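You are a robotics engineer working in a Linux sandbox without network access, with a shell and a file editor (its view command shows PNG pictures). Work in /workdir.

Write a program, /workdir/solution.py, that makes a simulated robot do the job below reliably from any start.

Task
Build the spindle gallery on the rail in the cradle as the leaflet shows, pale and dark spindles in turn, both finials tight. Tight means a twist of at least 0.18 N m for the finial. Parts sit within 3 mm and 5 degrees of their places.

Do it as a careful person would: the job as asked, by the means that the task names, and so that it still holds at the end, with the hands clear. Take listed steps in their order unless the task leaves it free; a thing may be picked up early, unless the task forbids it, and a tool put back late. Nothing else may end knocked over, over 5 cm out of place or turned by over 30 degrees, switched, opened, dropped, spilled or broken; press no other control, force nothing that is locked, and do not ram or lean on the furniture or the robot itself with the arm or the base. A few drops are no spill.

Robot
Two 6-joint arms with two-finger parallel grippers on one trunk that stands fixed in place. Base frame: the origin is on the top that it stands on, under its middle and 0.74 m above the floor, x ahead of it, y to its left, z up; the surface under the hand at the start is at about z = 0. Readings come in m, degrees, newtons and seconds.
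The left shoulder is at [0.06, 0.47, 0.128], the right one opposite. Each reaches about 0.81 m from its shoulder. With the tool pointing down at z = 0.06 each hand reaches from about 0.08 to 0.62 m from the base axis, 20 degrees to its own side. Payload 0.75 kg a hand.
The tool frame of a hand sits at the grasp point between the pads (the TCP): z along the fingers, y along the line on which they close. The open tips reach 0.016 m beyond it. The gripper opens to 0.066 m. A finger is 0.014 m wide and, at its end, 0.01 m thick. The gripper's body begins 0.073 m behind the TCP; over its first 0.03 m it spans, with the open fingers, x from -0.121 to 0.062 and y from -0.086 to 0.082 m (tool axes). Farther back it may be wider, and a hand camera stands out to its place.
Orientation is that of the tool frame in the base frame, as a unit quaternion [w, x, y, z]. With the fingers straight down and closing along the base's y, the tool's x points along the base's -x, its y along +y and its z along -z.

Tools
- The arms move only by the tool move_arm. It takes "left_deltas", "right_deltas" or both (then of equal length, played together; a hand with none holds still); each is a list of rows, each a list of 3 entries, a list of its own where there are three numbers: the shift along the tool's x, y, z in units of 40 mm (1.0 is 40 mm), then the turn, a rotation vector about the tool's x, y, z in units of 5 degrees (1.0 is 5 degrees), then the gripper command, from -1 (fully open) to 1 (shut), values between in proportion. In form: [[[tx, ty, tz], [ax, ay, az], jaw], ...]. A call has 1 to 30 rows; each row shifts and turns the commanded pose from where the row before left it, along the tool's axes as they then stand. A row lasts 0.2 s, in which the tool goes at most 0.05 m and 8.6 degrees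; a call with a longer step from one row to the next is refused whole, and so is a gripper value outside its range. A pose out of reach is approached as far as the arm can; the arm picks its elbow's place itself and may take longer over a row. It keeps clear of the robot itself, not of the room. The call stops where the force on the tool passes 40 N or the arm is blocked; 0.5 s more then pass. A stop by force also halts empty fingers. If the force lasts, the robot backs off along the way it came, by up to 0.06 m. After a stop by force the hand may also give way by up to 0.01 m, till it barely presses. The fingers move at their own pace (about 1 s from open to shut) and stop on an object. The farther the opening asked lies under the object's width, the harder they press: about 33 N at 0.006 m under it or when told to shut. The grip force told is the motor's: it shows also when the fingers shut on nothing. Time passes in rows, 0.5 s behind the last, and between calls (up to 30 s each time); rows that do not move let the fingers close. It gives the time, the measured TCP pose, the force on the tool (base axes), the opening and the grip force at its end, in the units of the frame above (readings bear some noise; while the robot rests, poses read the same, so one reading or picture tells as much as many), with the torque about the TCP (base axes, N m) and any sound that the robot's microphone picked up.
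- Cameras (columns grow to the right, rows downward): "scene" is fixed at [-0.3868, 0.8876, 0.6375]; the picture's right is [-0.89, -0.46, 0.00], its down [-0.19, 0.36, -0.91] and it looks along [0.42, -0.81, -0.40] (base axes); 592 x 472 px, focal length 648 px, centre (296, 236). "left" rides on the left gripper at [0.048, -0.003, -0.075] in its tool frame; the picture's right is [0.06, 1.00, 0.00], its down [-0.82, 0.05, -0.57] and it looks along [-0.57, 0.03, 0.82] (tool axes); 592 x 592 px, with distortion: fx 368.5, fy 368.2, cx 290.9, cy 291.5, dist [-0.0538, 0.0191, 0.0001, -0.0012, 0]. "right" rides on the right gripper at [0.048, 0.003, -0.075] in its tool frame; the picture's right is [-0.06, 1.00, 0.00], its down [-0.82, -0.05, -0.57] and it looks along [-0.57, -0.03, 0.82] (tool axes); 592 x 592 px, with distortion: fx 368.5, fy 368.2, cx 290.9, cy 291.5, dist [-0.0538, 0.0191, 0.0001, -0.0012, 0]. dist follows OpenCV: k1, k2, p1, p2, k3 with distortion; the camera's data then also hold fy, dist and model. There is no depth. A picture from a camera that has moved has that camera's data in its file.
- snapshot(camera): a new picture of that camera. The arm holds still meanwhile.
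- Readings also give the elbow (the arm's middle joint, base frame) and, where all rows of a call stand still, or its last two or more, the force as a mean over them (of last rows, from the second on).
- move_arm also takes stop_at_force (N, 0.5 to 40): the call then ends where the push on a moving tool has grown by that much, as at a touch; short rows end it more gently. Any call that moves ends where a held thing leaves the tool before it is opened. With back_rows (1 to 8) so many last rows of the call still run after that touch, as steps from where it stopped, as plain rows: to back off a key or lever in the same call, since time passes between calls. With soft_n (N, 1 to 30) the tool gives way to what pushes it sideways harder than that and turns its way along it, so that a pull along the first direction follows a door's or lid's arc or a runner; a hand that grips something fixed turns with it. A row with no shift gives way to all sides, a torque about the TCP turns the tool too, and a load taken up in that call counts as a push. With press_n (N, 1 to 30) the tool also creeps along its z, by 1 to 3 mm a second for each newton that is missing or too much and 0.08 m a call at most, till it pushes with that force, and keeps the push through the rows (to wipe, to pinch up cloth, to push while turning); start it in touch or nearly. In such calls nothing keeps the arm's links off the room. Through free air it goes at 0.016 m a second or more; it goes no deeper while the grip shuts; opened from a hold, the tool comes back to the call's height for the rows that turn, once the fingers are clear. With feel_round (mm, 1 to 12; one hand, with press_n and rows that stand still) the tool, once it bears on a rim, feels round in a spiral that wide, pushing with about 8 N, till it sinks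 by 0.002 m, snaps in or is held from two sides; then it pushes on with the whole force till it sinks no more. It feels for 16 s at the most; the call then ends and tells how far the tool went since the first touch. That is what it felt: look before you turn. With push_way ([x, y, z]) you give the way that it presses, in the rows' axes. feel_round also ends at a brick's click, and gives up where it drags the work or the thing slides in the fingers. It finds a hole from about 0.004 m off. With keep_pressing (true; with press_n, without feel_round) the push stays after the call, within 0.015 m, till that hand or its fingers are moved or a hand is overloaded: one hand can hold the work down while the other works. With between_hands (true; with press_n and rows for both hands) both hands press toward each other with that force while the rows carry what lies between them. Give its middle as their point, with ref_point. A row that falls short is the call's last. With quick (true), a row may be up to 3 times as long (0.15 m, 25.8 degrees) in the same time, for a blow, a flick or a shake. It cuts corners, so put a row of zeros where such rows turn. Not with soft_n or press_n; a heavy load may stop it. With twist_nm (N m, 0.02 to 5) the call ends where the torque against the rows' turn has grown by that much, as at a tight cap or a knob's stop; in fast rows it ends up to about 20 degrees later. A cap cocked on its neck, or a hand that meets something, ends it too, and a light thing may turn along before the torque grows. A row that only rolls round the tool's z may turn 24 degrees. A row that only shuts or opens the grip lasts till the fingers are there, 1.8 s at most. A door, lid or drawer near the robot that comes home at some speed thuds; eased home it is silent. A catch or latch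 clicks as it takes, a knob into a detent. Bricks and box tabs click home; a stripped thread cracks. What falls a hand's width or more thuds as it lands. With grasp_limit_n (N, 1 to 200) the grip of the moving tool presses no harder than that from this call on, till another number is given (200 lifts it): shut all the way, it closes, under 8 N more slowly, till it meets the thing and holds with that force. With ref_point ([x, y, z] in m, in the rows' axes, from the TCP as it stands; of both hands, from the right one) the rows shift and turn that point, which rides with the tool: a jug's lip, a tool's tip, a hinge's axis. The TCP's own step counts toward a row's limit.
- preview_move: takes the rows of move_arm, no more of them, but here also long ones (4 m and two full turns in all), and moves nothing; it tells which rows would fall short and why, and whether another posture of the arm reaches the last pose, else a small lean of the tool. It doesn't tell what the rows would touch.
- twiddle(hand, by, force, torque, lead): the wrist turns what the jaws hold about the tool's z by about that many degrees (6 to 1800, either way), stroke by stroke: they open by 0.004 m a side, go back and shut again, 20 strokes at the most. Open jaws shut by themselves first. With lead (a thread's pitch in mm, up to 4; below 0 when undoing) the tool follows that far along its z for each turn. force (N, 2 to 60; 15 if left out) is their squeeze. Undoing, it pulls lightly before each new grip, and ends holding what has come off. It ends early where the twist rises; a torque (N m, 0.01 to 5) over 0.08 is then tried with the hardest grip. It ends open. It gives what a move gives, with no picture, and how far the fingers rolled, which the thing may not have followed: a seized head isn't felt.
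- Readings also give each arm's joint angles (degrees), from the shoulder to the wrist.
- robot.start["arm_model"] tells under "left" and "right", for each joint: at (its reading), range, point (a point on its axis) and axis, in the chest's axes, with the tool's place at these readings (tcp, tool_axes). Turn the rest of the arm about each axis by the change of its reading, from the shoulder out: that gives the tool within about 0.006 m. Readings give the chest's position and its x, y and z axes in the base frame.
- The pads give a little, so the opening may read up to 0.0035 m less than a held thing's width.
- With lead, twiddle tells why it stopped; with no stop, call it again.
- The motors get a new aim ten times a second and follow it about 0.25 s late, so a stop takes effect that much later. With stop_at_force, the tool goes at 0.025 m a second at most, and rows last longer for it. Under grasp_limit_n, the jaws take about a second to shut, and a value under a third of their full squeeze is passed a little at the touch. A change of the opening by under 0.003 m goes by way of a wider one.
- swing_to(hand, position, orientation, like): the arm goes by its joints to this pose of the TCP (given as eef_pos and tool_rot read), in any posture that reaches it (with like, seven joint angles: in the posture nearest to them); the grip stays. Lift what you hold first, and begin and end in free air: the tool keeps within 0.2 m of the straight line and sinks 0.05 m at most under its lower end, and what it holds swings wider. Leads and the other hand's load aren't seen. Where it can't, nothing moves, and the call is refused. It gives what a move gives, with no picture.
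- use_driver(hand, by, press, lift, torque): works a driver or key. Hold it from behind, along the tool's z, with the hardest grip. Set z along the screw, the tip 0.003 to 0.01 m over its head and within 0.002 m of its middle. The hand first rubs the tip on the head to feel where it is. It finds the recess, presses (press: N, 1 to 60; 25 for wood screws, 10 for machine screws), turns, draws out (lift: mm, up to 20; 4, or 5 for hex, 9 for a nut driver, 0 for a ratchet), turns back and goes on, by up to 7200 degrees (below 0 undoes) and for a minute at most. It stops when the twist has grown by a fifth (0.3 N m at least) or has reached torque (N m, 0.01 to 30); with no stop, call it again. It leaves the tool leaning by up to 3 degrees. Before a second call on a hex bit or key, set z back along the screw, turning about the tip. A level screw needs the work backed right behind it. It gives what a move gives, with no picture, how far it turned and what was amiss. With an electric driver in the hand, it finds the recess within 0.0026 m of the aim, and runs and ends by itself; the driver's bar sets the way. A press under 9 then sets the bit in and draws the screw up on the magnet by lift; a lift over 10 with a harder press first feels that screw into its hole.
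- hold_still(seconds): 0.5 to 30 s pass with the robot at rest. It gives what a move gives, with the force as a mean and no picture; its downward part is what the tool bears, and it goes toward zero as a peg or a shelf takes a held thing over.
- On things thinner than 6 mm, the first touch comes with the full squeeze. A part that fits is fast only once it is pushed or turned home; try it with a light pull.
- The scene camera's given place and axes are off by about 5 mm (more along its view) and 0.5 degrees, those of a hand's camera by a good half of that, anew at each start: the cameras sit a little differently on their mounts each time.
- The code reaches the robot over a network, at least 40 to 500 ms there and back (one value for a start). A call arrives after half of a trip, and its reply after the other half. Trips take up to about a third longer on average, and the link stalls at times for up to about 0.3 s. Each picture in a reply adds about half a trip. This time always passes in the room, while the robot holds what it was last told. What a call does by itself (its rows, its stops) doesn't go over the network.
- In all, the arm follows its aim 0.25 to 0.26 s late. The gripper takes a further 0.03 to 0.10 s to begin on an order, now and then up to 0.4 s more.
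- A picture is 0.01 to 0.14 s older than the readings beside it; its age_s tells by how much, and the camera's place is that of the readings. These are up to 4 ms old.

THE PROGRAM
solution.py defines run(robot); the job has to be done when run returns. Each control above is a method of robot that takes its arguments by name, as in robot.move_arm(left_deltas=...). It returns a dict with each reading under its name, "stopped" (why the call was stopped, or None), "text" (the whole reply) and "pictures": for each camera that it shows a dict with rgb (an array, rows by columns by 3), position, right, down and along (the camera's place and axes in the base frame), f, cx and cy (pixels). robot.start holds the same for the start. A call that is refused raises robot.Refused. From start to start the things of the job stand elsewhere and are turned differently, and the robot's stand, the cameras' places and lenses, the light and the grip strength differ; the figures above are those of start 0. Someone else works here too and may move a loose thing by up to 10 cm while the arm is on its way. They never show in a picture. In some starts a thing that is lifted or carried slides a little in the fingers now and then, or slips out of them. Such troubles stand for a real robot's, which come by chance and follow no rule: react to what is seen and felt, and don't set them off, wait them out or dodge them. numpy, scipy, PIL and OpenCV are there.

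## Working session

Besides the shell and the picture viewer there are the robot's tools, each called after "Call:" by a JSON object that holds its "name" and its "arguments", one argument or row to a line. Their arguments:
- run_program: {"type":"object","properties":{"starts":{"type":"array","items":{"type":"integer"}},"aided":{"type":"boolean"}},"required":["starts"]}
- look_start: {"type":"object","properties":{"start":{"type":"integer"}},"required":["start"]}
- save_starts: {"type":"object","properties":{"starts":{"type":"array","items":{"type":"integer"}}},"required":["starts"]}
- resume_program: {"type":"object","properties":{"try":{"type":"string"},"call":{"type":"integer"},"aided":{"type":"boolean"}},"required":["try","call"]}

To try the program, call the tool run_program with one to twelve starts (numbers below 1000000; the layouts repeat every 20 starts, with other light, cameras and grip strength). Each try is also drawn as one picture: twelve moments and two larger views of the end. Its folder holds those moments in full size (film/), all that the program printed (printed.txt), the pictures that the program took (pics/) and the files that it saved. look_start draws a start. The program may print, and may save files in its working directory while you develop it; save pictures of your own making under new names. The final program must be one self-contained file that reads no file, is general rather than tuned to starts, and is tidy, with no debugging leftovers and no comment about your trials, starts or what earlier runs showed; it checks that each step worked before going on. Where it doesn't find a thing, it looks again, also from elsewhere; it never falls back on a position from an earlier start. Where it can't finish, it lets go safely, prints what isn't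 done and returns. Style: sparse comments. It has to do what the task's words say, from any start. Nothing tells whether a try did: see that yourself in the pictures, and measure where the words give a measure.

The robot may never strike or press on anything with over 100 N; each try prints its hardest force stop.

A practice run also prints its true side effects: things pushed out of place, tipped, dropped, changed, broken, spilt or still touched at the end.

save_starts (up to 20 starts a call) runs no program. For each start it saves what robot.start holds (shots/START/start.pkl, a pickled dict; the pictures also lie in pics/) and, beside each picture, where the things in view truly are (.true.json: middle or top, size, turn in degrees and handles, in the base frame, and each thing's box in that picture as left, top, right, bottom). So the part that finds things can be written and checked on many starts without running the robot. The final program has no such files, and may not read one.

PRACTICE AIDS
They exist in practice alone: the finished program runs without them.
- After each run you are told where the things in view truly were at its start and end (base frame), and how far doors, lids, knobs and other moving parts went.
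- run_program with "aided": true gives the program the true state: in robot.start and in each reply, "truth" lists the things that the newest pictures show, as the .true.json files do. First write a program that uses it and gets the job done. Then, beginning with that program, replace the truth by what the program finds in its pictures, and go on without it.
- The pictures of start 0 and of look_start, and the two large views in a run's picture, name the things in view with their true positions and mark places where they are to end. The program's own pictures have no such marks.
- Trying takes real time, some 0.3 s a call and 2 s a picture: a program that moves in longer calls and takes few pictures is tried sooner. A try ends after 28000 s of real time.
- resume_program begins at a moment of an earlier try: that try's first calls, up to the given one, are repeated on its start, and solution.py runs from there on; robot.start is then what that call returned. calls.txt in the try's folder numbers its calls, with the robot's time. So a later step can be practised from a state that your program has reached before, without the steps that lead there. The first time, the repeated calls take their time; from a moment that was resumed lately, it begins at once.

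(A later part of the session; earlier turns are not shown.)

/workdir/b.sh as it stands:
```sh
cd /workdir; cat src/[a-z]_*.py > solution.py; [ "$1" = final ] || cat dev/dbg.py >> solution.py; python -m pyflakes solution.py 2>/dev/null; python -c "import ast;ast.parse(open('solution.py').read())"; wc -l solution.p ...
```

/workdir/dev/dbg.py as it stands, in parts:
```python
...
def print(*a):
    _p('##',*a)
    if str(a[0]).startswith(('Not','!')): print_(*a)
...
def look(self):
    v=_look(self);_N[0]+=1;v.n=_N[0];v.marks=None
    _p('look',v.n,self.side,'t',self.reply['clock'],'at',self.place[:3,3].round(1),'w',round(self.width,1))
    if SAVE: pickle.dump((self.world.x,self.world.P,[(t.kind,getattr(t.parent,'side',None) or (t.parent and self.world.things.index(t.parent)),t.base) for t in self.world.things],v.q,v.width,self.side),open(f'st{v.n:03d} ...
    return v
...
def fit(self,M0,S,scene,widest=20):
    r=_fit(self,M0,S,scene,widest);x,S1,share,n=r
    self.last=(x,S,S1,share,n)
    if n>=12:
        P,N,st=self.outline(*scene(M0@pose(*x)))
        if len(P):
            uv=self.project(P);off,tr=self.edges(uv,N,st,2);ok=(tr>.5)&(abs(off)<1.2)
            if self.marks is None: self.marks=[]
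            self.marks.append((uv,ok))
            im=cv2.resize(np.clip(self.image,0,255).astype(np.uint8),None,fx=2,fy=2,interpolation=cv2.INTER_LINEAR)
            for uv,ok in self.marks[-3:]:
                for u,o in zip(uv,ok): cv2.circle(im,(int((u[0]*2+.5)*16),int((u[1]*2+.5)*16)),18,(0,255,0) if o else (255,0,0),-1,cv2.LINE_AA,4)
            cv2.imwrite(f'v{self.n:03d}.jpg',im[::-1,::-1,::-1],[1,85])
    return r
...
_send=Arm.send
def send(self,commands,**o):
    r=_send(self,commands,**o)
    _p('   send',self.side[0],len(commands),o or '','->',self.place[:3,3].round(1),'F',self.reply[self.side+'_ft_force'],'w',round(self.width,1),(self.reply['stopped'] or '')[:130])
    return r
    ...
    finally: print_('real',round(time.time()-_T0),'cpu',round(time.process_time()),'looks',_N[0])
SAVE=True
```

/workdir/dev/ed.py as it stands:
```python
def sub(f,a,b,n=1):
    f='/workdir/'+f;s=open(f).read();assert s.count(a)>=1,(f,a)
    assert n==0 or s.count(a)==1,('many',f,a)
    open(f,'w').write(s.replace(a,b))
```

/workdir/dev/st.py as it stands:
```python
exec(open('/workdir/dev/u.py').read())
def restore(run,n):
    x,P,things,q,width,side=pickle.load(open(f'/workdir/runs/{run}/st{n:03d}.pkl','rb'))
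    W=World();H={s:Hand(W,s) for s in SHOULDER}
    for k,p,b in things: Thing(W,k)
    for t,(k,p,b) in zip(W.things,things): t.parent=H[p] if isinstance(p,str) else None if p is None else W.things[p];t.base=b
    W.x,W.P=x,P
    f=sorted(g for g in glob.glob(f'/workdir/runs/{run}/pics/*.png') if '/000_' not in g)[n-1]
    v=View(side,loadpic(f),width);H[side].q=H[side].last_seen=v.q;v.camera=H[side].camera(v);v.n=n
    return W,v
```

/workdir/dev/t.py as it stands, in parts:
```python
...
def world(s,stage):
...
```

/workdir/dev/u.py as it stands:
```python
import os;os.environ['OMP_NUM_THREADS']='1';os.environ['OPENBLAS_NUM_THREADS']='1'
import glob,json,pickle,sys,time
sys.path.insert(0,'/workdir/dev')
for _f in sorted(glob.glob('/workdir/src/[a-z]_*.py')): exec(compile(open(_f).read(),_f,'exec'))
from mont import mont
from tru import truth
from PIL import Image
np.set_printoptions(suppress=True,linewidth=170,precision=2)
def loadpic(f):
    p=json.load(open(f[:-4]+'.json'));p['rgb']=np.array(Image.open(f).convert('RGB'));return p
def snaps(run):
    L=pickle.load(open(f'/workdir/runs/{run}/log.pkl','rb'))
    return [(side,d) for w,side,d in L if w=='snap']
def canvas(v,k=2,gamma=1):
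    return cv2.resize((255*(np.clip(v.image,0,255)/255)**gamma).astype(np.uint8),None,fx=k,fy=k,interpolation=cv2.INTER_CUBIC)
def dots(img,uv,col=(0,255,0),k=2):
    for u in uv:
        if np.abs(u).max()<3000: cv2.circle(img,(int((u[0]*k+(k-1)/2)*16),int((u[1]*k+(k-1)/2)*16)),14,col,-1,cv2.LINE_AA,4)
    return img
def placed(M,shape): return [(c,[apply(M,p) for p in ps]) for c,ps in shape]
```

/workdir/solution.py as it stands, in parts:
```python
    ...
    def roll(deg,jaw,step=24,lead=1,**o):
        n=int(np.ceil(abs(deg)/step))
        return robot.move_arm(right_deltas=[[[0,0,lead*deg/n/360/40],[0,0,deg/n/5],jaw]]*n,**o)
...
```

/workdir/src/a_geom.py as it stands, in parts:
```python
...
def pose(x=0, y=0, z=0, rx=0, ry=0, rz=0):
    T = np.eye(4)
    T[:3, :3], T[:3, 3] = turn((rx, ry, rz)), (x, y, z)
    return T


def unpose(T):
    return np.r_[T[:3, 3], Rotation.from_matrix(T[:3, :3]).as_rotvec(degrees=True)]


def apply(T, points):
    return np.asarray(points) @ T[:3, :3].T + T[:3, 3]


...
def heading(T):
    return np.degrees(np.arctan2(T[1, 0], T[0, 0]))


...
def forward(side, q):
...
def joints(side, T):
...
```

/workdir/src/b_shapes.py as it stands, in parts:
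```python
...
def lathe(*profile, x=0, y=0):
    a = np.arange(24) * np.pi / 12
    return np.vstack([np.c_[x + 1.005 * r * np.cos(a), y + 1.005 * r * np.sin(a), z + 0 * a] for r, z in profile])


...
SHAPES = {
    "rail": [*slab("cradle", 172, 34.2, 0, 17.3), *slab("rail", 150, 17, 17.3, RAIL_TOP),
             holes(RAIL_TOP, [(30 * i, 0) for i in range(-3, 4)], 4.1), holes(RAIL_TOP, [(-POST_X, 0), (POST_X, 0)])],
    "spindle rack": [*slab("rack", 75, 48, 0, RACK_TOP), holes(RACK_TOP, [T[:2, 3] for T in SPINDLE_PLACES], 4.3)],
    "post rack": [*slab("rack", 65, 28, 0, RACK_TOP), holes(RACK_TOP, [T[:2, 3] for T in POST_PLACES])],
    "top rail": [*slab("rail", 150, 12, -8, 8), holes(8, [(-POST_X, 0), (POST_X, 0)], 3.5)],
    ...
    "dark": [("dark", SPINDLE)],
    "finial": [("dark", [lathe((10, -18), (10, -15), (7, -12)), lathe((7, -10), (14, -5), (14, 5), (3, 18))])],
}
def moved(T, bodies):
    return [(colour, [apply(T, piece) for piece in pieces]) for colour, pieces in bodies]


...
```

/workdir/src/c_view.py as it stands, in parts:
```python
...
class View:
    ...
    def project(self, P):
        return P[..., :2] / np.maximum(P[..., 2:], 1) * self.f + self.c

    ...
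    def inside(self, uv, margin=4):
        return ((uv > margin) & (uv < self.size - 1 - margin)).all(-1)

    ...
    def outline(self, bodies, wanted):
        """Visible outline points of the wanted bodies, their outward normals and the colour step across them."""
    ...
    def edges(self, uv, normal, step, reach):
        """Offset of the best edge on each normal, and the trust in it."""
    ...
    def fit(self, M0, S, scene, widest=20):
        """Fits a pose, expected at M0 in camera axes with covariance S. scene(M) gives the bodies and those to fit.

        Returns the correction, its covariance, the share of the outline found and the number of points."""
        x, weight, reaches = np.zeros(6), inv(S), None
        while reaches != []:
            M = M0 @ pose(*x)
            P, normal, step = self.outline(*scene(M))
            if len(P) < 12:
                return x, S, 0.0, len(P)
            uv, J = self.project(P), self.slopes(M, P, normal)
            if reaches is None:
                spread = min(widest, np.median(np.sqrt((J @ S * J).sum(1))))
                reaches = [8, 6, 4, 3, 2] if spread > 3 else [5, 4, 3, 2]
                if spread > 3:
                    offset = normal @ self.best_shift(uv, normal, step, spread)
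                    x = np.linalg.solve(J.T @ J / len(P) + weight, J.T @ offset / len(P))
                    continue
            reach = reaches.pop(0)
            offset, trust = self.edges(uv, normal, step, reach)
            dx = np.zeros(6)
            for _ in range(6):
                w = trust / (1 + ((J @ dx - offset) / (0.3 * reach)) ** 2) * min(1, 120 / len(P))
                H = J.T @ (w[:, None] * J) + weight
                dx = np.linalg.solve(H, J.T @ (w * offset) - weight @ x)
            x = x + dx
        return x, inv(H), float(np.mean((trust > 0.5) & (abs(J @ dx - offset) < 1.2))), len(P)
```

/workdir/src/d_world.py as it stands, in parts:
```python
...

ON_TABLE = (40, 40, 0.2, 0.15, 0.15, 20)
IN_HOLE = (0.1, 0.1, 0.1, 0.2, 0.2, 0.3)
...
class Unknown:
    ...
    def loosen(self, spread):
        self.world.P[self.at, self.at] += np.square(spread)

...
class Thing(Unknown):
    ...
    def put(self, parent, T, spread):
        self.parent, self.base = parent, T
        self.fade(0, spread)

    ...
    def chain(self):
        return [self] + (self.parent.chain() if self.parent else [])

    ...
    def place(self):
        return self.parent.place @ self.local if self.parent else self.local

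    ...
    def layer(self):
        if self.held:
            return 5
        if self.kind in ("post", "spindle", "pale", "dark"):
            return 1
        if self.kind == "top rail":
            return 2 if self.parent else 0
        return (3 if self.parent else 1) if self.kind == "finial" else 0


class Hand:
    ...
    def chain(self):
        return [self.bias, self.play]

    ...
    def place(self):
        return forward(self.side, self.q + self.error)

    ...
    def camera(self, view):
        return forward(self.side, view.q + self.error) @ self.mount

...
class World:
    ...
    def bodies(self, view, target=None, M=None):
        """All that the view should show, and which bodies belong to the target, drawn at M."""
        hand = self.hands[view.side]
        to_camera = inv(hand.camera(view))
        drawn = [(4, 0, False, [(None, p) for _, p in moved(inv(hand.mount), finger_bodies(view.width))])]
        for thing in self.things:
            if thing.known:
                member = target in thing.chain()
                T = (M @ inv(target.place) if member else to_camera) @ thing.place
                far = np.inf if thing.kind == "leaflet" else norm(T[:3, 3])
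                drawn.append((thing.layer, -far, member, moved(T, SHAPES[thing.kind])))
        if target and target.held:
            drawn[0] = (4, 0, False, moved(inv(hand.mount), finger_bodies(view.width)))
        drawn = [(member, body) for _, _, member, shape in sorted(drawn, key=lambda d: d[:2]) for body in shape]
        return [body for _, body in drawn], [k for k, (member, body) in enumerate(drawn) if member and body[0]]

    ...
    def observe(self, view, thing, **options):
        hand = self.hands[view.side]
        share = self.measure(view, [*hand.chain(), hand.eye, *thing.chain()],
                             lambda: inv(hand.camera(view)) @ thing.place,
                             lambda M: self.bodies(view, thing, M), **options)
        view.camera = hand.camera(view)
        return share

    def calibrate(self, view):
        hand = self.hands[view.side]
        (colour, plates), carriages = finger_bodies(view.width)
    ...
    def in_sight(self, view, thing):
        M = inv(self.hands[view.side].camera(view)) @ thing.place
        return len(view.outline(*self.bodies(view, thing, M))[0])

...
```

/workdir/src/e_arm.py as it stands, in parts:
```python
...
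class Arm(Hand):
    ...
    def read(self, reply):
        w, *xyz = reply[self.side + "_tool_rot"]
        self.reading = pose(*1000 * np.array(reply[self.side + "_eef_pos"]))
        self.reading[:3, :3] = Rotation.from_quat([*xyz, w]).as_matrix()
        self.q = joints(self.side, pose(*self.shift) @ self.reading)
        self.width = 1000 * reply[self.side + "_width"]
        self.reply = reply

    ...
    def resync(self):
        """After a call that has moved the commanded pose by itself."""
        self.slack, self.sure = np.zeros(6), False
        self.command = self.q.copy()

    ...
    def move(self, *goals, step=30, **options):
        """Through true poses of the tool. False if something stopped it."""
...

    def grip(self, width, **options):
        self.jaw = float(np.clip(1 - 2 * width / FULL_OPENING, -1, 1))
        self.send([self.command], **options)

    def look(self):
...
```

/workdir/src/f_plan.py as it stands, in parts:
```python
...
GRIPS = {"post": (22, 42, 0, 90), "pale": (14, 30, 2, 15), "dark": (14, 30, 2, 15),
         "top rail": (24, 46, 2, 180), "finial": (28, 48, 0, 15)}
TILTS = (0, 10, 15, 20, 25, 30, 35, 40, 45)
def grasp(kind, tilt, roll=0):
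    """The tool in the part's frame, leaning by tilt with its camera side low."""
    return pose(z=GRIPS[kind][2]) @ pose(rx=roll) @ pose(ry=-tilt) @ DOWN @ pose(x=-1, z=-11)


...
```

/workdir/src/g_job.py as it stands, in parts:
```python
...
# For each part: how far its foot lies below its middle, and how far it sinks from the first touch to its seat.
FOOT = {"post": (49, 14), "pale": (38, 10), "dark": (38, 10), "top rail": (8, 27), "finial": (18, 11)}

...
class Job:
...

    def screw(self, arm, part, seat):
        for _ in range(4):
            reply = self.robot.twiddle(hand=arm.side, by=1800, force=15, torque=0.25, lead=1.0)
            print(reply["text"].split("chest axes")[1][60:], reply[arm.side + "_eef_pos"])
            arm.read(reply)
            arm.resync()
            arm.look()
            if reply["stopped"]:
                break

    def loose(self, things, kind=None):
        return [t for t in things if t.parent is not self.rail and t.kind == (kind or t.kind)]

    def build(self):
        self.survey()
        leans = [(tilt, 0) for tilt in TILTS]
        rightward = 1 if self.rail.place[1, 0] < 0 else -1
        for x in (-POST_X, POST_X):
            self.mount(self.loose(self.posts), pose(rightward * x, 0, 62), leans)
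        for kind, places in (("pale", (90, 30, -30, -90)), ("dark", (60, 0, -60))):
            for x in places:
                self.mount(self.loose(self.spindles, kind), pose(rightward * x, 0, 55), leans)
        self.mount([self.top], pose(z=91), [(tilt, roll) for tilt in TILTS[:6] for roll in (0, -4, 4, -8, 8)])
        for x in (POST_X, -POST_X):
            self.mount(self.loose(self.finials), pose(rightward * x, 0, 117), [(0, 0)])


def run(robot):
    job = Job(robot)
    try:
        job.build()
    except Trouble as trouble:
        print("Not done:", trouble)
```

View /tmp/m.jpg

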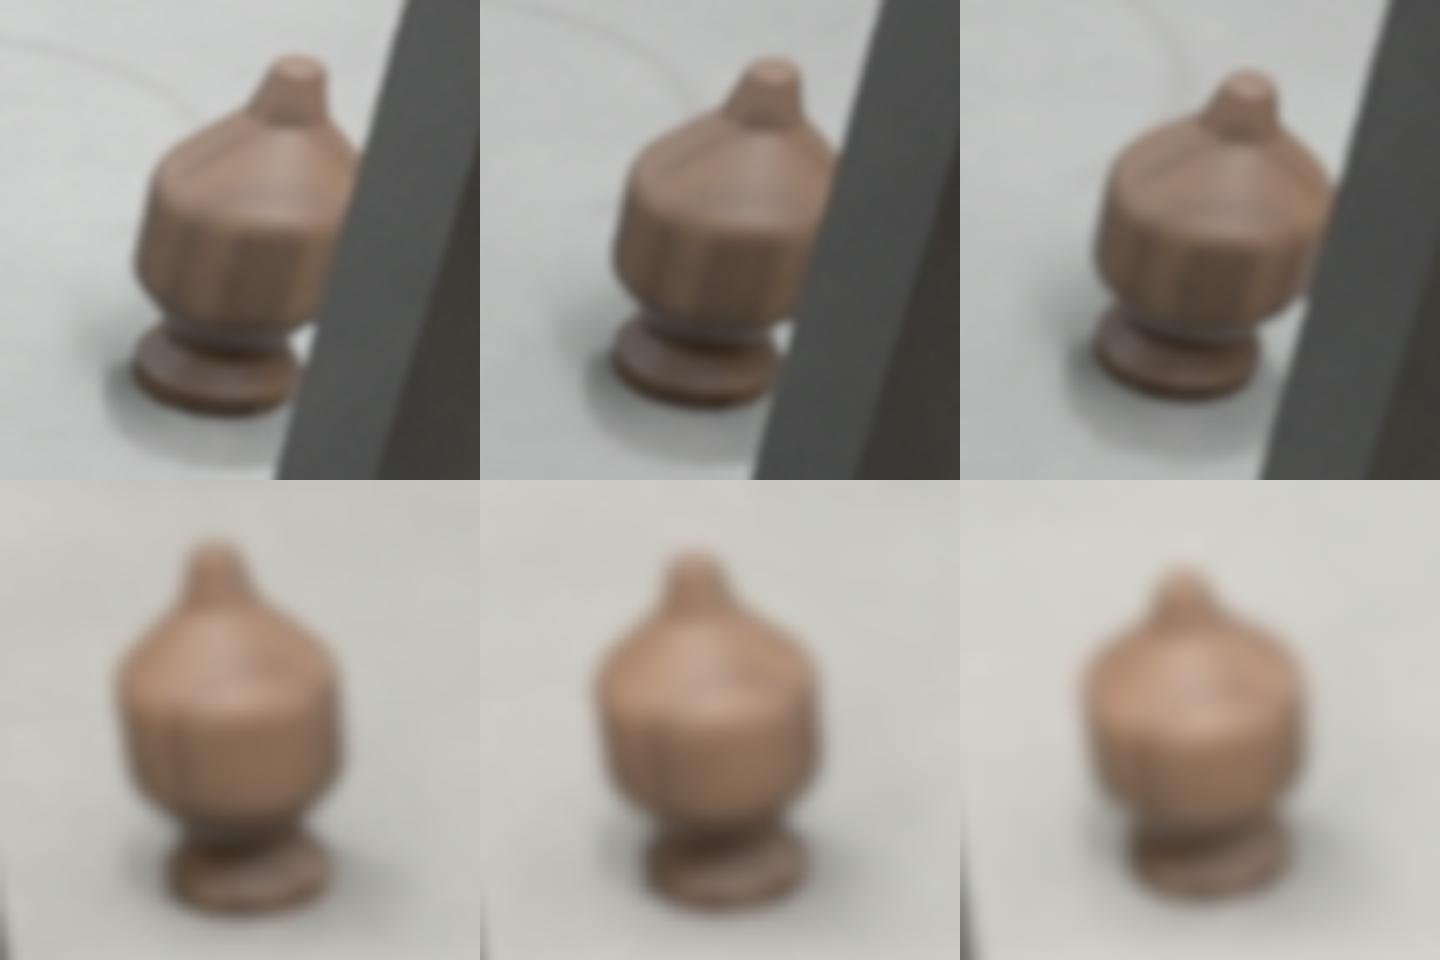

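```bash
cd /workdir; cat > /tmp/f2.py <<'E'
exec(open('/workdir/dev/st.py').read())
from scipy.optimize import least_squares
def shape(p):
    fr,fz,nr,nz,z0,z1,sr,sz,tr=p
    return [("dark",[lathe((fr,-18),(fr,fz),(nr,nz)),lathe((nr,nz),(14,z0),(14,z1),(sr,sz)),lathe((sr,sz),(tr,18))])]
items=[]
for n in (58,59,60,121,122,123,133,134,135):
    W,v=restore('010_start0',n)
    for t in W.things:
        if t.kind=='finial' and t.known and t.parent is None:
            M=inv(v.camera)@t.place;uv=v.project(M[:3,3])
            if M[2,3]>30 and v.inside(uv,40) and W.in_sight(v,t)>35 and M[2,3]<420: items.append([W,v,t,M])
p=np.array([10.5,-16,6.5,-13,-6,5,4.5,12,3.])
for it in range(4):
    SHAPES['finial']=shape(p);data=[]
    for I in items:
        W,v,t,M=I
        x,S,share,n=v.fit(M,np.diag([4,4,4,.3,.3,.1])**2,lambda M:W.bodies(v,t,M),10);I[3]=M=M@pose(*x)
        P,N,st=v.outline(*W.bodies(v,t,M));uv=v.project(P);off,tr=v.edges(uv,N,st,3);data.append((v,M,(uv+off[:,None]*N)[tr>.5]))
        if it==3: print(v.n,round(share,2),n,end=';')
    def res(z):
        r=[]
        for k,(v,M,pts) in enumerate(data):
            M=M@pose(*z[9+3*k:12+3*k]);hs=[cv2.convexHull(v.project(apply(M,pc)).astype(np.float32)) for pc in shape(z[:9])[0][1]]
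            r+=[max(cv2.pointPolygonTest(h,tuple(map(float,q)),True) for h in hs) for q in pts]
        return np.r_[r,.3*(z[:9]-p),.1*z[9:]]
    z=least_squares(res,np.r_[p,np.full(3*len(data),.1)],diff_step=1e-2,loss='soft_l1',f_scale=.4,max_nfev=15).x;p=z[:9];print(p,np.std(res(z)))
E
python /tmp/f2.py
```

```text
[ 11.15 -15.83   7.23 -11.79  -4.51   5.75   4.86  13.38   3.05] 0.2690538455139334
[ 11.17 -15.82   7.48 -11.62  -4.51   5.72   4.86  13.48   2.97] 0.261756611934798
[ 11.19 -15.9    7.62 -11.45  -4.51   5.75   4.84  13.52   2.99] 0.25904787824429676
58 1.0 50;59 1.0 58;60 1.0 66;121 0.95 75;121 1.0 52;122 0.96 81;122 1.0 53;123 0.98 86;123 1.0 54;133 0.92 76;134 0.96 80;135 0.98 85;[ 11.19 -15.89   7.62 -11.47  -4.49   5.73   4.86  13.49   2.98] 0.25675849508791193
```

```bash
cd /workdir; python - <<'E'
exec(open('dev/ed.py').read())
sub('src/b_shapes.py','''[lathe((10, -18), (10, -15), (7, -12)), lathe((7, -10), (14, -5), (14, 5), (3, 18))])],''',
'''[lathe((11.2, -18), (11.2, -16), (7.6, -11.5)), lathe((4.9, 13.5), (3, 18)),
                         lathe((7.6, -11.5), (14, -4.5), (14, 5.7), (4.9, 13.5))])],''')
sub('src/c_view.py','''                w = trust / (1 + ((J @ dx - offset) / (0.3 * reach)) ** 2) * min(1, 120 / len(P))''',
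'''                w = trust / (1 + ((J @ dx - offset) / (0.3 * reach)) ** 2) * min(1, 120 / len(P))''')
sub('src/c_view.py','''            offset, trust = self.edges(uv, normal, step, reach)
''','''            offset, trust = self.edges(uv, normal, step, max(reach, 3))
''')
sub('src/c_view.py','''        return x, inv(H), float(np.mean((trust > 0.5) & (abs(J @ dx - offset) < 1.2))), len(P)''',
'''        close = abs(J @ dx - offset) < 0.9 + 0.4 * self.f[0] / P[:, 2]
        return x, inv(H), float(np.mean((trust > 0.5) & close)), len(P)''')
sub('src/d_world.py','''        to_camera = inv(hand.camera(view))
        drawn =''','''        camera = hand.camera(view)
        to_camera = inv(camera)
        away = {thing: norm(thing.place[:2, 3] - camera[:2, 3]) for thing in self.things if thing.known}
        load = min((far for thing, far in away.items() if thing.held and thing.kind in COLUMNS), default=0)
        drawn =''')
sub('src/d_world.py','''        for thing in self.things:
            if thing.known:
                member = target in thing.chain()
                T = (M @ inv(target.place) if member else to_camera) @ thing.place
                far = np.inf if thing.kind == "leaflet" else norm(T[:3, 3])
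                drawn.append((thing.layer, -far, member, moved(T, SHAPES[thing.kind])))
''','''        for thing, far in away.items():
            member = target in thing.chain()
            T = (M @ inv(target.place) if member else to_camera) @ thing.place
            layer = 6 if thing.layer == 1 and far < load - 12 else thing.layer
            drawn.append((layer, -far, member, moved(T, SHAPES[thing.kind])))
''')
sub('src/d_world.py','''        if self.kind in ("post", "spindle", "pale", "dark"):
            return 1
''','''        if self.kind in COLUMNS:
            return 1
        if self.kind == "leaflet":
            return -1
''')
sub('src/d_world.py','''ON_TABLE =''','''COLUMNS = ("post", "spindle", "pale", "dark")
ON_TABLE =''')
sub('src/e_arm.py','''    def grip(self''','''    def roll(self, degrees, step=24, sink=0.0, **options):
        """Turns the last joint alone. False if something stopped it."""
        count = int(abs(degrees) / step) + 1
        row = [[0, 0, sink / count / 40], [0, 0, degrees / count / 5], self.jaw]
        self.read(self.robot.move_arm(**{self.side + "_deltas": [row] * count}, **options))
        self.command = joints(self.side, forward(self.side, self.command) @ pose(z=sink, rz=degrees))
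        if self.reply["stopped"] or "press_n" in options:
            self.resync()
        return not self.reply["stopped"]

    def grip(self''')
sub('src/f_plan.py','''@ DOWN @ pose(x=-1, z=-11)''','''@ DOWN @ pose(z=-11)''')
sub('src/f_plan.py','''"finial": (28, 48, 0, 15)''','''"finial": (28, 48, 1.5, 15)''')
sub('src/g_job.py','"finial": (18, 11)','"finial": (18, 6.5)')
s=open('src/g_job.py').read()
a=s.index('    def screw(');b=s.index('    def loose(')
s=s[:a]+'''    def screw(self, arm, part, seat):
        def show(tag):
            r = arm.reply
            print(tag, r["clock"], arm.place[:3, 3].round(1), "F", r[arm.side + "_ft_force"], "T", r[arm.side + "_ft_torque"][2], "w", round(arm.width, 1), r[arm.side + "_grasp_force"], "q5", arm.q[5].round(1), (r["stopped"] or "")[:200], [l for l in r["text"].splitlines() if "allow" in l or "sound" in l or "heard" in l])
        show("start")
        for stroke in range(12):
            done = arm.roll(150 - arm.q[5], twist_nm=0.08, grasp_limit_n=15, **({"press_n": 5} if stroke == 0 else {"sink": 0.8}))
            show("turn")
            if stroke == 0:
                part.put(self.rail, seat @ pose(z=5.5), (0.2, 0.2, 1, 0.2, 0.2, 0.1))
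            arm.grip(38)
            arm.roll(-150 - arm.q[5])
            show("back")
            for _ in range(2):
                view = arm.look()
                self.world.observe(view, self.rail)
                part.loosen((0, 0, 1, 0, 0, 0))
                self.world.observe(view, part)
                goal = pose(*part.place[:3, 3], rz=heading(arm.place @ DOWN)) @ grasp("finial", 0)
                off = unpose(inv(goal) @ arm.place)
                print("finial at", (inv(seat) @ part.local)[:3, 3].round(2), "hand off", off.round(1))
                if norm(off[:2]) < 1.5 and abs(off[2]) < 2:
                    break
                arm.move(goal)
            arm.grip(0, grasp_limit_n=15 if done else 200)
            show("shut")
            if not done:
                break
        for i in range(30):
            arm.roll(2.9, 3)
            show("step")
            if abs(arm.reply[arm.side + "_ft_torque"][2]) > (0.3 if seat[0, 3] > 0 else 1.5):
                break

'''+s[b:]
open('src/g_job.py','w').write(s)
sub('dev/dbg.py','SAVE=True','''SAVE=True
_mount=Job.mount
def mount(self,parts,*a):
    if parts[0].kind in SKIP: return
    _mount(self,parts,*a)
Job.mount=mount
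SKIP=('pale','dark')''')
sub('dev/dbg.py','''    r=_send(self,commands,**o)
''','''    q0=self.q.copy();c0=self.command.copy();r=_send(self,commands,**o)
    _MV.write(repr((self.side,c0.round(3).tolist(),q0.round(3).tolist(),[c.round(3).tolist() for c in commands[-6:]],len(commands),self.q.round(3).tolist(),r,o,self.slack.round(2).tolist()))+'\\n');_MV.flush()
''')
sub('dev/dbg.py','_N=[0];',"_MV=open('moves.txt','w');_N=[0];")
sub('dev/dbg.py','''v.marks=None
''','''v.marks=None;_MV.write(repr(('look',self.side,v.q.round(3).tolist()))+'\\n')
''')
sub('dev/dbg.py','off,tr=self.edges(uv,N,st,2);ok=(tr>.5)&(abs(off)<1.2)','off,tr=self.edges(uv,N,st,3);ok=(tr>.5)&(abs(off)<.9+.4*self.f[0]/P[:,2])')
E
sh b.sh
```

```text
1154 solution.py
```

Call:
{"name": "run_program", "arguments": {
  "starts": [0,1,7,8]
}}

```text
start 0: the program ran to its end; ended at 155 s after 92 calls; force stops 0; side effects: gal rail is still touched; picture: runs/012_start0/film.png
truly, at the start (base frame, m): top rail middle [0.324, -0.176, 0.008], turned -102.0 degrees; pale spindle middle [0.158, 0.212, 0.047], turned -65.0 degrees; dark spindle middle [0.188, 0.147, 0.047], turned -65.0 degrees; pale spindle middle [0.173, 0.18, 0.047], turned -65.0 degrees; dark spindle middle [0.203, 0.114, 0.047], turned -65.0 degrees; pale spindle middle [0.239, 0.17, 0.047], turned -65.0 degrees; dark spindle middle [0.209, 0.236, 0.047], turned -65.0 degrees; pale spindle middle [0.224, 0.203, 0.047], turned -65.0 degrees; corner post middle [0.218, -0.329, 0.054], turned -125.0 degrees; corner post middle [0.177, -0.386, 0.054], turned -125.0 degrees; finial middle [0.057, -0.258, 0.018], turned 67.0 degrees; finial middle [0.124, -0.104, 0.018], turned -138.0 degrees; spindle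 rack middle [0.206, 0.175, 0.01], turned -65.0 degrees; leaflet middle [0.512, -0.12, 0.133], turned -90.0 degrees; bottom rail middle [0.24, -0.088, 0.018], turned -90.0 degrees; post rack middle [0.197, -0.357, 0.01], turned -125.0 degrees
truly, at the end (base frame, m): top rail middle [0.24, -0.086, 0.105], turned -90.0 degrees; pale spindle middle [0.158, 0.212, 0.047], turned -65.0 degrees; dark spindle middle [0.188, 0.147, 0.047], turned -65.0 degrees; pale spindle middle [0.173, 0.18, 0.047], turned -65.0 degrees; dark spindle middle [0.203, 0.114, 0.047], turned -65.0 degrees; pale spindle middle [0.239, 0.17, 0.047], turned -65.0 degrees; dark spindle middle [0.209, 0.236, 0.047], turned -65.0 degrees; pale spindle middle [0.224, 0.203, 0.047], turned -65.0 degrees; corner post middle [0.24, 0.041, 0.062], turned -90.0 degrees; corner post middle [0.24, -0.217, 0.062], turned -90.0 degrees; finial middle [0.057, -0.258, 0.018], turned 67.0 degrees; finial middle [0.124, -0.104, 0.018], turned -138.0 degrees; bottom rail middle [0.24, -0.088, 0.018], turned -90.0 degrees; leaflet middle [0.512, -0.12, 0.133], turned -90.0 degrees; spindle rack middle [0.206, 0.175, 0.01], turned -65.0 degrees; post rack middle [0.196, -0.358, 0.01], turned -125.0 degrees
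Not done: the top rail has moved in the fingers
real 226 cpu 26 looks 37

start 1: the program ran to its end; ended at 499 s after 297 calls; force stops 0; side effects: none; picture: runs/012_start1/film.png
truly, at the start (base frame, m): top rail middle [0.319, -0.037, 0.008], turned -91.0 degrees; pale spindle middle [0.203, 0.267, 0.047], turned -57.0 degrees; dark spindle middle [0.242, 0.207, 0.047], turned -57.0 degrees; pale spindle middle [0.222, 0.237, 0.047], turned -57.0 degrees; dark spindle middle [0.261, 0.177, 0.047], turned -57.0 degrees; pale spindle middle [0.289, 0.237, 0.047], turned -57.0 degrees; dark spindle middle [0.25, 0.298, 0.047], turned -57.0 degrees; pale spindle middle [0.269, 0.268, 0.047], turned -57.0 degrees; corner post middle [0.266, -0.328, 0.054], turned -94.0 degrees; corner post middle [0.261, -0.398, 0.054], turned -94.0 degrees; finial middle [0.351, -0.261, 0.018], turned -21.0 degrees; finial middle [0.38, -0.339, 0.018], turned 8.0 degrees; leaflet middle [0.492, -0.085, 0.133], turned -92.0 degrees; bottom rail middle [0.24, -0.088, 0.018], turned -90.0 degrees; spindle rack middle [0.255, 0.237, 0.01], turned -57.0 degrees; post rack middle [0.263, -0.363, 0.01], turned -94.0 degrees
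truly, at the end (base frame, m): top rail middle [0.24, -0.088, 0.092], turned -90.0 degrees; pale spindle middle [0.203, 0.267, 0.047], turned -57.0 degrees; dark spindle middle [0.242, 0.207, 0.047], turned -57.0 degrees; pale spindle middle [0.222, 0.237, 0.047], turned -57.0 degrees; dark spindle middle [0.261, 0.177, 0.047], turned -57.0 degrees; pale spindle middle [0.289, 0.237, 0.047], turned -57.0 degrees; dark spindle middle [0.25, 0.298, 0.047], turned -57.0 degrees; pale spindle middle [0.269, 0.268, 0.047], turned -57.0 degrees; corner post middle [0.24, 0.04, 0.063], turned -92.0 degrees; corner post middle [0.24, -0.216, 0.062], turned -2.0 degrees; finial middle [0.239, -0.216, 0.117], turned -46.0 degrees; finial middle [0.24, 0.04, 0.118], turned -166.0 degrees; bottom rail middle [0.24, -0.088, 0.018], turned -90.0 degrees; spindle rack middle [0.255, 0.237, 0.01], turned -57.0 degrees; leaflet middle [0.492, -0.085, 0.133], turned -92.0 degrees; post rack middle [0.261, -0.363, 0.01], turned -94.0 degrees
real 774 cpu 47 looks 83

start 7: the program ran to its end; ended at 201 s after 156 calls; force stops 0; side effects: gal rail is still touched; picture: runs/012_start7/film.png
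truly, at the start (base frame, m): top rail middle [0.38, 0.059, 0.008], turned -93.0 degrees; pale spindle middle [0.239, 0.402, 0.047], turned -89.0 degrees; dark spindle middle [0.24, 0.33, 0.047], turned -89.0 degrees; pale spindle middle [0.239, 0.366, 0.047], turned -89.0 degrees; dark spindle middle [0.24, 0.294, 0.047], turned -89.0 degrees; pale spindle middle [0.296, 0.331, 0.047], turned -89.0 degrees; dark spindle middle [0.295, 0.403, 0.047], turned -89.0 degrees; pale spindle middle [0.295, 0.367, 0.047], turned -89.0 degrees; corner post middle [0.252, -0.218, 0.054], turned -124.0 degrees; corner post middle [0.213, -0.276, 0.054], turned -124.0 degrees; finial middle [0.274, -0.39, 0.018], turned -53.0 degrees; spindle rack middle [0.267, 0.348, 0.01], turned -89.0 degrees; bottom rail middle [0.29, 0.012, 0.018], turned -90.0 degrees; leaflet middle [0.538, -0.065, 0.133], turned -85.0 degrees; post rack middle [0.232, -0.247, 0.01], turned -124.0 degrees
truly, at the end (base frame, m): top rail middle [0.292, 0.022, 0.145], turned -90.0 degrees; pale spindle middle [0.239, 0.402, 0.047], turned -89.0 degrees; dark spindle middle [0.24, 0.33, 0.047], turned -89.0 degrees; pale spindle middle [0.239, 0.366, 0.047], turned -89.0 degrees; dark spindle middle [0.24, 0.294, 0.047], turned -89.0 degrees; pale spindle middle [0.296, 0.331, 0.047], turned -89.0 degrees; dark spindle middle [0.295, 0.403, 0.047], turned -89.0 degrees; pale spindle middle [0.295, 0.367, 0.047], turned -89.0 degrees; corner post middle [0.29, 0.139, 0.062], turned 0.0 degrees; corner post middle [0.29, -0.117, 0.062], turned -90.0 degrees; finial middle [0.274, -0.39, 0.018], turned -53.0 degrees; bottom rail middle [0.29, 0.012, 0.018], turned -90.0 degrees; leaflet middle [0.538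, -0.065, 0.133], turned -85.0 degrees; post rack middle [0.234, -0.248, 0.01], turned -122.0 degrees; spindle rack middle [0.267, 0.348, 0.01], turned -89.0 degrees; guide disc middle [0.36, -0.718, 0.006], turned -90.0 degrees
Not done: the top rail does not go into its seat
real 342 cpu 37 looks 68

start 8: the program ran to its end; ended at 347 s after 210 calls; force stops 0; side effects: none; picture: runs/012_start8/film.png
truly, at the start (base frame, m): top rail middle [0.375, -0.046, 0.008], turned -86.0 degrees; pale spindle middle [0.283, 0.3, 0.047], turned -88.0 degrees; dark spindle middle [0.285, 0.228, 0.047], turned -88.0 degrees; pale spindle middle [0.284, 0.264, 0.047], turned -88.0 degrees; dark spindle middle [0.286, 0.192, 0.047], turned -88.0 degrees; pale spindle middle [0.341, 0.23, 0.047], turned -88.0 degrees; dark spindle middle [0.339, 0.302, 0.047], turned -88.0 degrees; pale spindle middle [0.34, 0.266, 0.047], turned -88.0 degrees; corner post middle [0.237, -0.296, 0.054], turned -87.0 degrees; corner post middle [0.241, -0.366, 0.054], turned -87.0 degrees; finial middle [0.523, -0.223, 0.018], turned -44.0 degrees; bottom rail middle [0.29, -0.038, 0.018], turned -90.0 degrees; spindle rack middle [0.312, 0.247, 0.01], turned -88.0 degrees; leaflet middle [0.526, 0.069, 0.133], turned -89.0 degrees; post rack middle [0.239, -0.331, 0.01], turned -87.0 degrees
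truly, at the end (base frame, m): top rail middle [0.29, -0.038, 0.091], turned -90.0 degrees; pale spindle middle [0.283, 0.3, 0.047], turned -88.0 degrees; dark spindle middle [0.285, 0.228, 0.047], turned -88.0 degrees; pale spindle middle [0.284, 0.264, 0.047], turned -88.0 degrees; dark spindle middle [0.286, 0.192, 0.047], turned -88.0 degrees; pale spindle middle [0.341, 0.23, 0.047], turned -88.0 degrees; dark spindle middle [0.339, 0.302, 0.047], turned -88.0 degrees; pale spindle middle [0.34, 0.266, 0.047], turned -88.0 degrees; corner post middle [0.29, -0.166, 0.062], turned -2.0 degrees; corner post middle [0.29, 0.089, 0.062], turned 0.0 degrees; finial middle [0.29, -0.166, 0.117], turned 163.0 degrees; bottom rail middle [0.29, -0.038, 0.018], turned -90.0 degrees; post rack middle [0.239, -0.332, 0.01], turned -87.0 degrees; leaflet middle [0.526, 0.069, 0.133], turned -89.0 degrees; spindle rack middle [0.312, 0.247, 0.01], turned -88.0 degrees
Not done: no way to bring the finial to its seat
real 525 cpu 37 looks 64
```

```bash
cd /workdir; grep "^##" runs/012_start1/dbg.txt | awk '/## finial right/{f=1} f' | cut -c4-190 | grep -v "^back\|^shut" | sed 's/\[\]//; s/right joints allow a turn about the tool.s z of/allow/' | awk '!/^step/ || ++n%1==0'
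```

```text
finial right 5.3 lean 0 yaws 83 90
  hover [ 0.9 -0.1 15.9 -0.1  0.1  0.1]
  hover [ 0.1 -0.2 12.3  0.2 -0.2  0.1]
  pushed [ 0.4  0.2  4.7  0.1  0.1 -0. ]
start 201.3 [ 234.7 -215.1  131.8] F [-1.1, -1.6, -3.5] T -0.02 w 26.4 30.2 q5 -33.1 stopped in row 12 (right hand): the force on the tool changed by as much as was asked; the commanded p
turn 205.3 [ 235.1 -214.7  130.7] F [-0.7, -1.8, 7.7] T -0.01 w 26.7 15.3 q5 149.5  ["allow: [20.0, -320.0]"]
finial at [-0.17  0.14  5.24] hand off [ 1.2 -0.8  5.7 -1.3 -1.  -0. ]
finial at [-0.19  0.23  5.  ] hand off [ 0.6 -0.   0.9  0.2 -0.   0. ]
turn 220.9 [ 234.8 -215.3  132.8] F [3.3, 4.5, 2.0] T 0.04 w 26.9 14.0 q5 149.9  ["allow: [20.0, -320.0]"]
finial at [-0.17  0.27  4.15] hand off [-0.   0.6  0.9  0.3  0.2 -0. ]
turn 232.1 [ 234.6 -217.1  132.7] F [1.7, 2.5, 0.9] T 0.03 w 27.0 14.6 q5 149.3  ["allow: [20.0, -320.0]"]
finial at [-0.2   0.28  3.17] hand off [-0.5  0.8 -0.3  0.4  0.3 -0. ]
turn 243.5 [ 234.8 -217.   132.9] F [1.4, 0.9, -0.3] T 0.06 w 26.8 14.8 q5 149.0  ["allow: [20.0, -320.0]"]
finial at [-0.21  0.29  2.46] hand off [-0.1  1.  -1.2  0.4  0.4 -0. ]
turn 254.2 [ 235.1 -216.7  132.7] F [1.5, 1.6, 2.4] T 0.04 w 26.8 13.8 q5 149.3  ["allow: [20.0, -320.0]"]
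finial at [-0.21  0.32  1.81] hand off [ 0.3  1.2 -1.3  0.5  0.6 -0. ]
turn 264.3 [ 235.6 -216.4  131.9] F [0.9, 0.8, 0.4] T 0.03 w 26.8 14.2 q5 148.8  ["allow: [20.0, -320.0]"]
finial at [-0.22  0.34  0.98] hand off [ 0.9  0.6 -1.4  0.6  0.9 -0. ]
turn 276.4 [ 235.3 -216.6  131.4] F [1.2, 0.4, 1.7] T 0.07 w 26.7 14.8 q5 149.0  ["allow: [20.0, -320.0]"]
finial at [-0.23  0.35  0.2 ] hand off [ 0.7  0.9 -1.6  0.6  0.8 -0. ]
turn 286.5 [ 235.1 -215.9  130.9] F [-0.6, -1.5, 0.7] T -0.19 w 26.8 13.4 q5 69.1 stopped in row 11 (right hand): the torque grew by the amount asked; the commanded pose is now the measur
finial at [-0.24  0.36 -0.72] hand off [ 0.8  0.8 -2.4  0.5  0.9 -0. ]
finial at [-0.24  0.37 -0.78] hand off [ 0.7  0.3 -2.7  0.2  0.4 -0. ]
step 296.3 [ 234.7 -215.   130.3] F [1.1, -2.9, 7.2] T 0.18 w 26.3 29.8 q5 -148.1  ["allow: [320.0, -20.0]"]
step 297.3 [ 234.7 -215.1  130.2] F [-2.5, -5.0, 6.2] T 0.27 w 26.3 29.5 q5 -145.8  ["allow: [320.0, -30.0]"]
step 298.3 [ 234.7 -215.1  130.2] F [1.7, -2.2, 12.3] T 0.27 w 26.3 30.0 q5 -143.2  ["allow: [310.0, -30.0]"]
step 299.2 [ 234.9 -215.1  130.2] F [0.5, -4.4, 11.3] T 0.28 w 26.3 30.1 q5 -140.3  ["allow: [310.0, -30.0]"]
step 300.2 [ 235.1 -215.2  130.1] F [-0.1, -4.3, 11.4] T 0.34 w 26.3 30.3 q5 -137.5  ["allow: [310.0, -40.0]"]
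step 301.2 [ 235.1 -215.2  130.1] F [0.1, -4.7, 9.6] T 0.35 w 26.3 30.0 q5 -134.8  ["allow: [300.0, -40.0]"]
step 302.2 [ 235.2 -215.3  130. ] F [-0.2, -3.6, 10.5] T 0.35 w 26.3 30.1 q5 -131.8  ["allow: [300.0, -40.0]"]
step 303.1 [ 235.2 -215.3  130. ] F [-0.3, -4.2, 6.9] T 0.29 w 26.6 29.8 q5 -128.5  ["allow: [300.0, -40.0]"]
step 304.1 [ 235.2 -215.3  129.9] F [1.3, -2.0, 6.9] T 0.29 w 26.6 30.2 q5 -125.6  ["allow: [300.0, -50.0]"]
step 305.1 [ 235.1 -215.4  129.8] F [0.1, -1.2, 5.9] T 0.26 w 26.6 29.4 q5 -122.5  ["allow: [290.0, -50.0]"]
step 306.1 [ 235.1 -215.4  129.7] F [0.4, -1.5, 5.1] T 0.23 w 26.6 29.5 q5 -119.6  ["allow: [290.0, -50.0]"]
step 307.1 [ 234.8 -215.4  129.6] F [0.2, -0.1, 4.1] T 0.18 w 26.4 30.5 q5 -116.5  ["allow: [290.0, -60.0]"]
step 308.0 [ 234.7 -215.4  129.4] F [1.0, -1.3, 6.5] T 0.24 w 26.3 29.7 q5 -114.1  ["allow: [280.0, -60.0]"]
step 309.0 [ 234.8 -215.5  129.4] F [-1.2, -2.9, 4.6] T 0.33 w 26.3 30.0 q5 -111.5  ["allow: [280.0, -60.0]"]
step 310.0 [ 234.8 -215.6  129.3] F [0.8, -2.9, 6.8] T 0.35 w 26.4 29.9 q5 -108.5  ["allow: [280.0, -60.0]"]
step 311.0 [ 234.8 -215.7  129.2] F [-1.7, -4.9, 3.9] T 0.35 w 26.4 30.0 q5 -105.7  ["allow: [280.0, -70.0]"]
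step 312.0 [ 234.8 -215.7  129.1] F [-0.9, -3.5, 4.5] T 0.32 w 26.4 30.2 q5 -102.8  ["allow: [270.0, -70.0]"]
step 313.0 [ 235.  -215.8  128.9] F [-0.9, -2.7, 4.6] T 0.29 w 26.8 29.6 q5 -99.8  ["allow: [270.0, -70.0]"]
step 314.0 [ 234.8 -215.6  128.8] F [-0.3, -2.1, 4.0] T 0.22 w 26.4 29.8 q5 -96.4  ["allow: [270.0, -80.0]"]
step 315.0 [ 234.5 -215.4  128.7] F [-0.8, -1.8, 3.7] T 0.2 w 26.4 30.2 q5 -93.7  ["allow: [260.0, -80.0]"]
step 316.0 [ 234.  -215.   128.6] F [0.3, -0.9, 5.3] T 0.19 w 26.4 30.5 q5 -90.5  ["allow: [260.0, -80.0]"]
step 317.0 [ 233.7 -214.9  128.5] F [0.6, 0.2, 5.8] T 0.24 w 26.3 30.0 q5 -87.9  ["allow: [260.0, -80.0]"]
step 318.0 [ 233.5 -214.8  128.4] F [-0.1, -0.7, 7.1] T 0.35 w 26.4 30.4 q5 -85.2  ["allow: [250.0, -90.0]"]
step 319.0 [ 233.6 -214.6  128.8] F [-0.7, -2.0, 3.1] T 0.42 w 26.4 29.7 q5 -82.5  ["allow: [250.0, -90.0]"]
step 320.0 [ 233.5 -214.5  128.7] F [0.5, -0.4, 4.2] T 0.38 w 26.2 29.9 q5 -79.6  ["allow: [250.0, -90.0]"]
step 320.9 [ 233.3 -214.5  128.6] F [-0.1, 1.5, 5.3] T 0.31 w 26.5 30.0 q5 -76.4  ["allow: [250.0, -100.0]"]
step 322.0 [ 233.5 -214.7  128.6] F [-1.0, -1.9, 1.7] T 0.25 w 26.4 30.3 q5 -73.2  ["allow: [240.0, -100.0]"]
step 323.0 [ 233.3 -214.5  128.6] F [-0.4, -1.2, 1.9] T 0.19 w 26.4 30.4 q5 -70.1  ["allow: [240.0, -100.0]"]
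step 324.0 [ 233.5 -214.6  128.6] F [-1.0, -2.8, 1.1] T 0.16 w 26.5 30.3 q5 -67.2  ["allow: [240.0, -100.0]"]
step 325.2 [ 233.3 -214.4  128.5] F [-1.6, -1.5, 1.2] T 0.26 w 26.4 30.3 q5 -64.4  ["allow: [230.0, -110.0]"]
finial right 8.6 lean 0 yaws -120 90
  hover [ 0.9  0.8 17.  -0.2  0.   0.3]
  hover [-0.4 -0.1 11.8 -0.1  0.   0.1]
  pushed [-1.7 -0.7  3.8 -0.1 -0.  -0.1]
start 372.5 [235.   39.4 131.5] F [2.9, 10.2, 6.5] T 0.03 w 26.5 29.8 q5 -16.8  ["allow: [190.0, -150.0]"]
turn 376.5 [237.4  38.4 130.6] F [0.2, -1.1, 4.4] T 0.03 w 27.1 15.9 q5 149.3  ["allow: [20.0, -320.0]"]
finial at [-0.13  0.03  5.19] hand off [ 4.6 -2.2  4.3  0.7  1.5 -0. ]
finial at [-0.16  0.04  5.17] hand off [ 0.5 -1.4 -0.4  0.5  0.4 -0. ]
turn 388.9 [234.3  41.  138.3] F [2.0, 2.7, 2.5] T 0.06 w 26.8 13.2 q5 149.3  ["allow: [20.0, -320.0]"]
finial at [-0.18  0.09  4.62] hand off [ 1.4 -2.9 -4.2  0.7  0.7 -0. ]
finial at [-0.19  0.11  4.5 ] hand off [ 0.6  0.1 -3.4 -0.2  0.4  0. ]
turn 403.8 [234.7  39.3 135.5] F [0.4, -0.3, 0.2] T 0.01 w 26.7 14.1 q5 149.3  ["allow: [20.0, -320.0]"]
finial at [-0.22  0.11  3.71] hand off [-0.1  0.7 -0.6 -0.  -0.2 -0. ]
turn 416.3 [235.3  39.6 133.6] F [3.7, 7.1, 8.6] T 0.02 w 26.9 14.4 q5 149.0  ["allow: [20.0, -320.0]"]
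finial at [-0.23  0.13  3.38] hand off [ 0.8  0.8  2.3  0.1 -0.2  0. ]
finial at [-0.24  0.14  3.18] hand off [-0.2 -1.2 -5.8  0.1  0.4 -0. ]
turn 432.0 [234.8  40.2 130.4] F [0.9, 4.0, 6.5] T 0.01 w 26.7 14.4 q5 149.4  ["allow: [20.0, -320.0]"]
finial at [-0.25  0.16  2.81] hand off [ 1.1  0.8  5.8 -0.  -0.1 -0. ]
finial at [-0.27  0.17  2.47] hand off [-1.   0.8 -2.6  0.1  0.1 -0. ]
turn 445.2 [235.   39.6 131.2] F [0.0, -6.4, 2.9] T 0.02 w 26.7 14.0 q5 149.4  ["allow: [20.0, -320.0]"]
finial at [-0.26  0.17  2.08] hand off [ 0.3 -1.5  4.9 -0.2 -0.2 -0. ]
finial at [-0.26  0.17  2.11] hand off [-1.1  0.5  2.6 -0.4 -0.6 -0. ]
turn 460.3 [235.3  39.1 132.1] F [2.1, 6.9, 0.8] T 0.06 w 26.6 13.8 q5 149.4  ["allow: [20.0, -320.0]"]
finial at [-0.26  0.18  1.72] hand off [ 2.   0.4 -6.2  0.5  0.7 -0. ]
finial at [-0.26  0.18  1.71] hand off [ 2.3 -1.3  4.  -0.1  0.1  0. ]
turn 474.2 [233.9  39.3 132.6] F [2.9, 6.1, 2.6] T -0.08 w 27.1 14.6 q5 41.8 stopped in row 9 (right hand): the torque grew by the amount asked; the commanded pose is now the measured one
finial at [-0.26  0.18  2.31] hand off [ 0.4  0.1 -0.6  0.1  0.4 -0. ]
step 481.0 [233.9  39.1 132.5] F [2.2, 4.2, 2.0] T 0.09 w 26.5 29.8 q5 -147.9  ["allow: [320.0, -20.0]"]
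step 482.0 [233.7  38.8 132.7] F [-2.7, -9.1, 0.4] T 0.08 w 26.5 30.0 q5 -144.9  ["allow: [320.0, -30.0]"]
step 483.1 [233.9  38.8 132.8] F [0.3, 0.5, -0.1] T 0.07 w 26.5 30.1 q5 -142.3  ["allow: [310.0, -30.0]"]
step 484.1 [233.9  38.4 133.9] F [-3.7, -11.6, 0.0] T 0.11 w 26.5 30.3 q5 -139.0  ["allow: [310.0, -30.0]"]
step 485.3 [234.3  39.7 133.1] F [0.0, -3.3, 0.4] T 0.18 w 26.4 30.0 q5 -136.3  ["allow: [310.0, -40.0]"]
step 486.3 [234.2  39.6 133.1] F [-1.5, -6.8, -0.4] T 0.15 w 26.4 29.6 q5 -133.4  ["allow: [300.0, -40.0]"]
step 487.3 [234.2  39.6 133.2] F [-1.6, -7.4, -0.3] T 0.13 w 26.4 30.4 q5 -130.8  ["allow: [300.0, -40.0]"]
step 488.2 [234.2  39.5 133.4] F [-1.7, -7.5, 0.1] T 0.22 w 26.4 30.1 q5 -128.1  ["allow: [300.0, -40.0]"]
step 489.2 [234.2  39.5 133.5] F [-0.7, -3.9, -0.1] T 0.19 w 26.4 30.1 q5 -125.2  ["allow: [300.0, -50.0]"]
step 490.2 [234.1  39.4 133.5] F [-3.3, -7.0, -0.2] T 0.19 w 26.4 29.7 q5 -122.1  ["allow: [290.0, -50.0]"]
step 491.2 [234.1  39.3 133.6] F [-2.8, -7.7, 0.6] T 0.23 w 26.4 29.4 q5 -119.5  ["allow: [290.0, -50.0]"]
step 492.2 [234.2  39.3 133.6] F [-1.3, -4.6, -0.7] T 0.26 w 26.4 30.5 q5 -116.4  ["allow: [290.0, -60.0]"]
step 493.2 [234.2  39.3 133.6] F [-2.3, -5.9, 0.8] T 0.25 w 26.4 30.1 q5 -113.8  ["allow: [280.0, -60.0]"]
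step 494.2 [234.2  39.3 133.5] F [0.3, -0.4, -0.2] T 0.24 w 26.4 29.7 q5 -110.9  ["allow: [280.0, -60.0]"]
step 495.2 [234.2  39.3 133.5] F [-1.6, -4.8, 0.2] T 0.33 w 26.4 29.9 q5 -108.2  ["allow: [280.0, -60.0]"]
```

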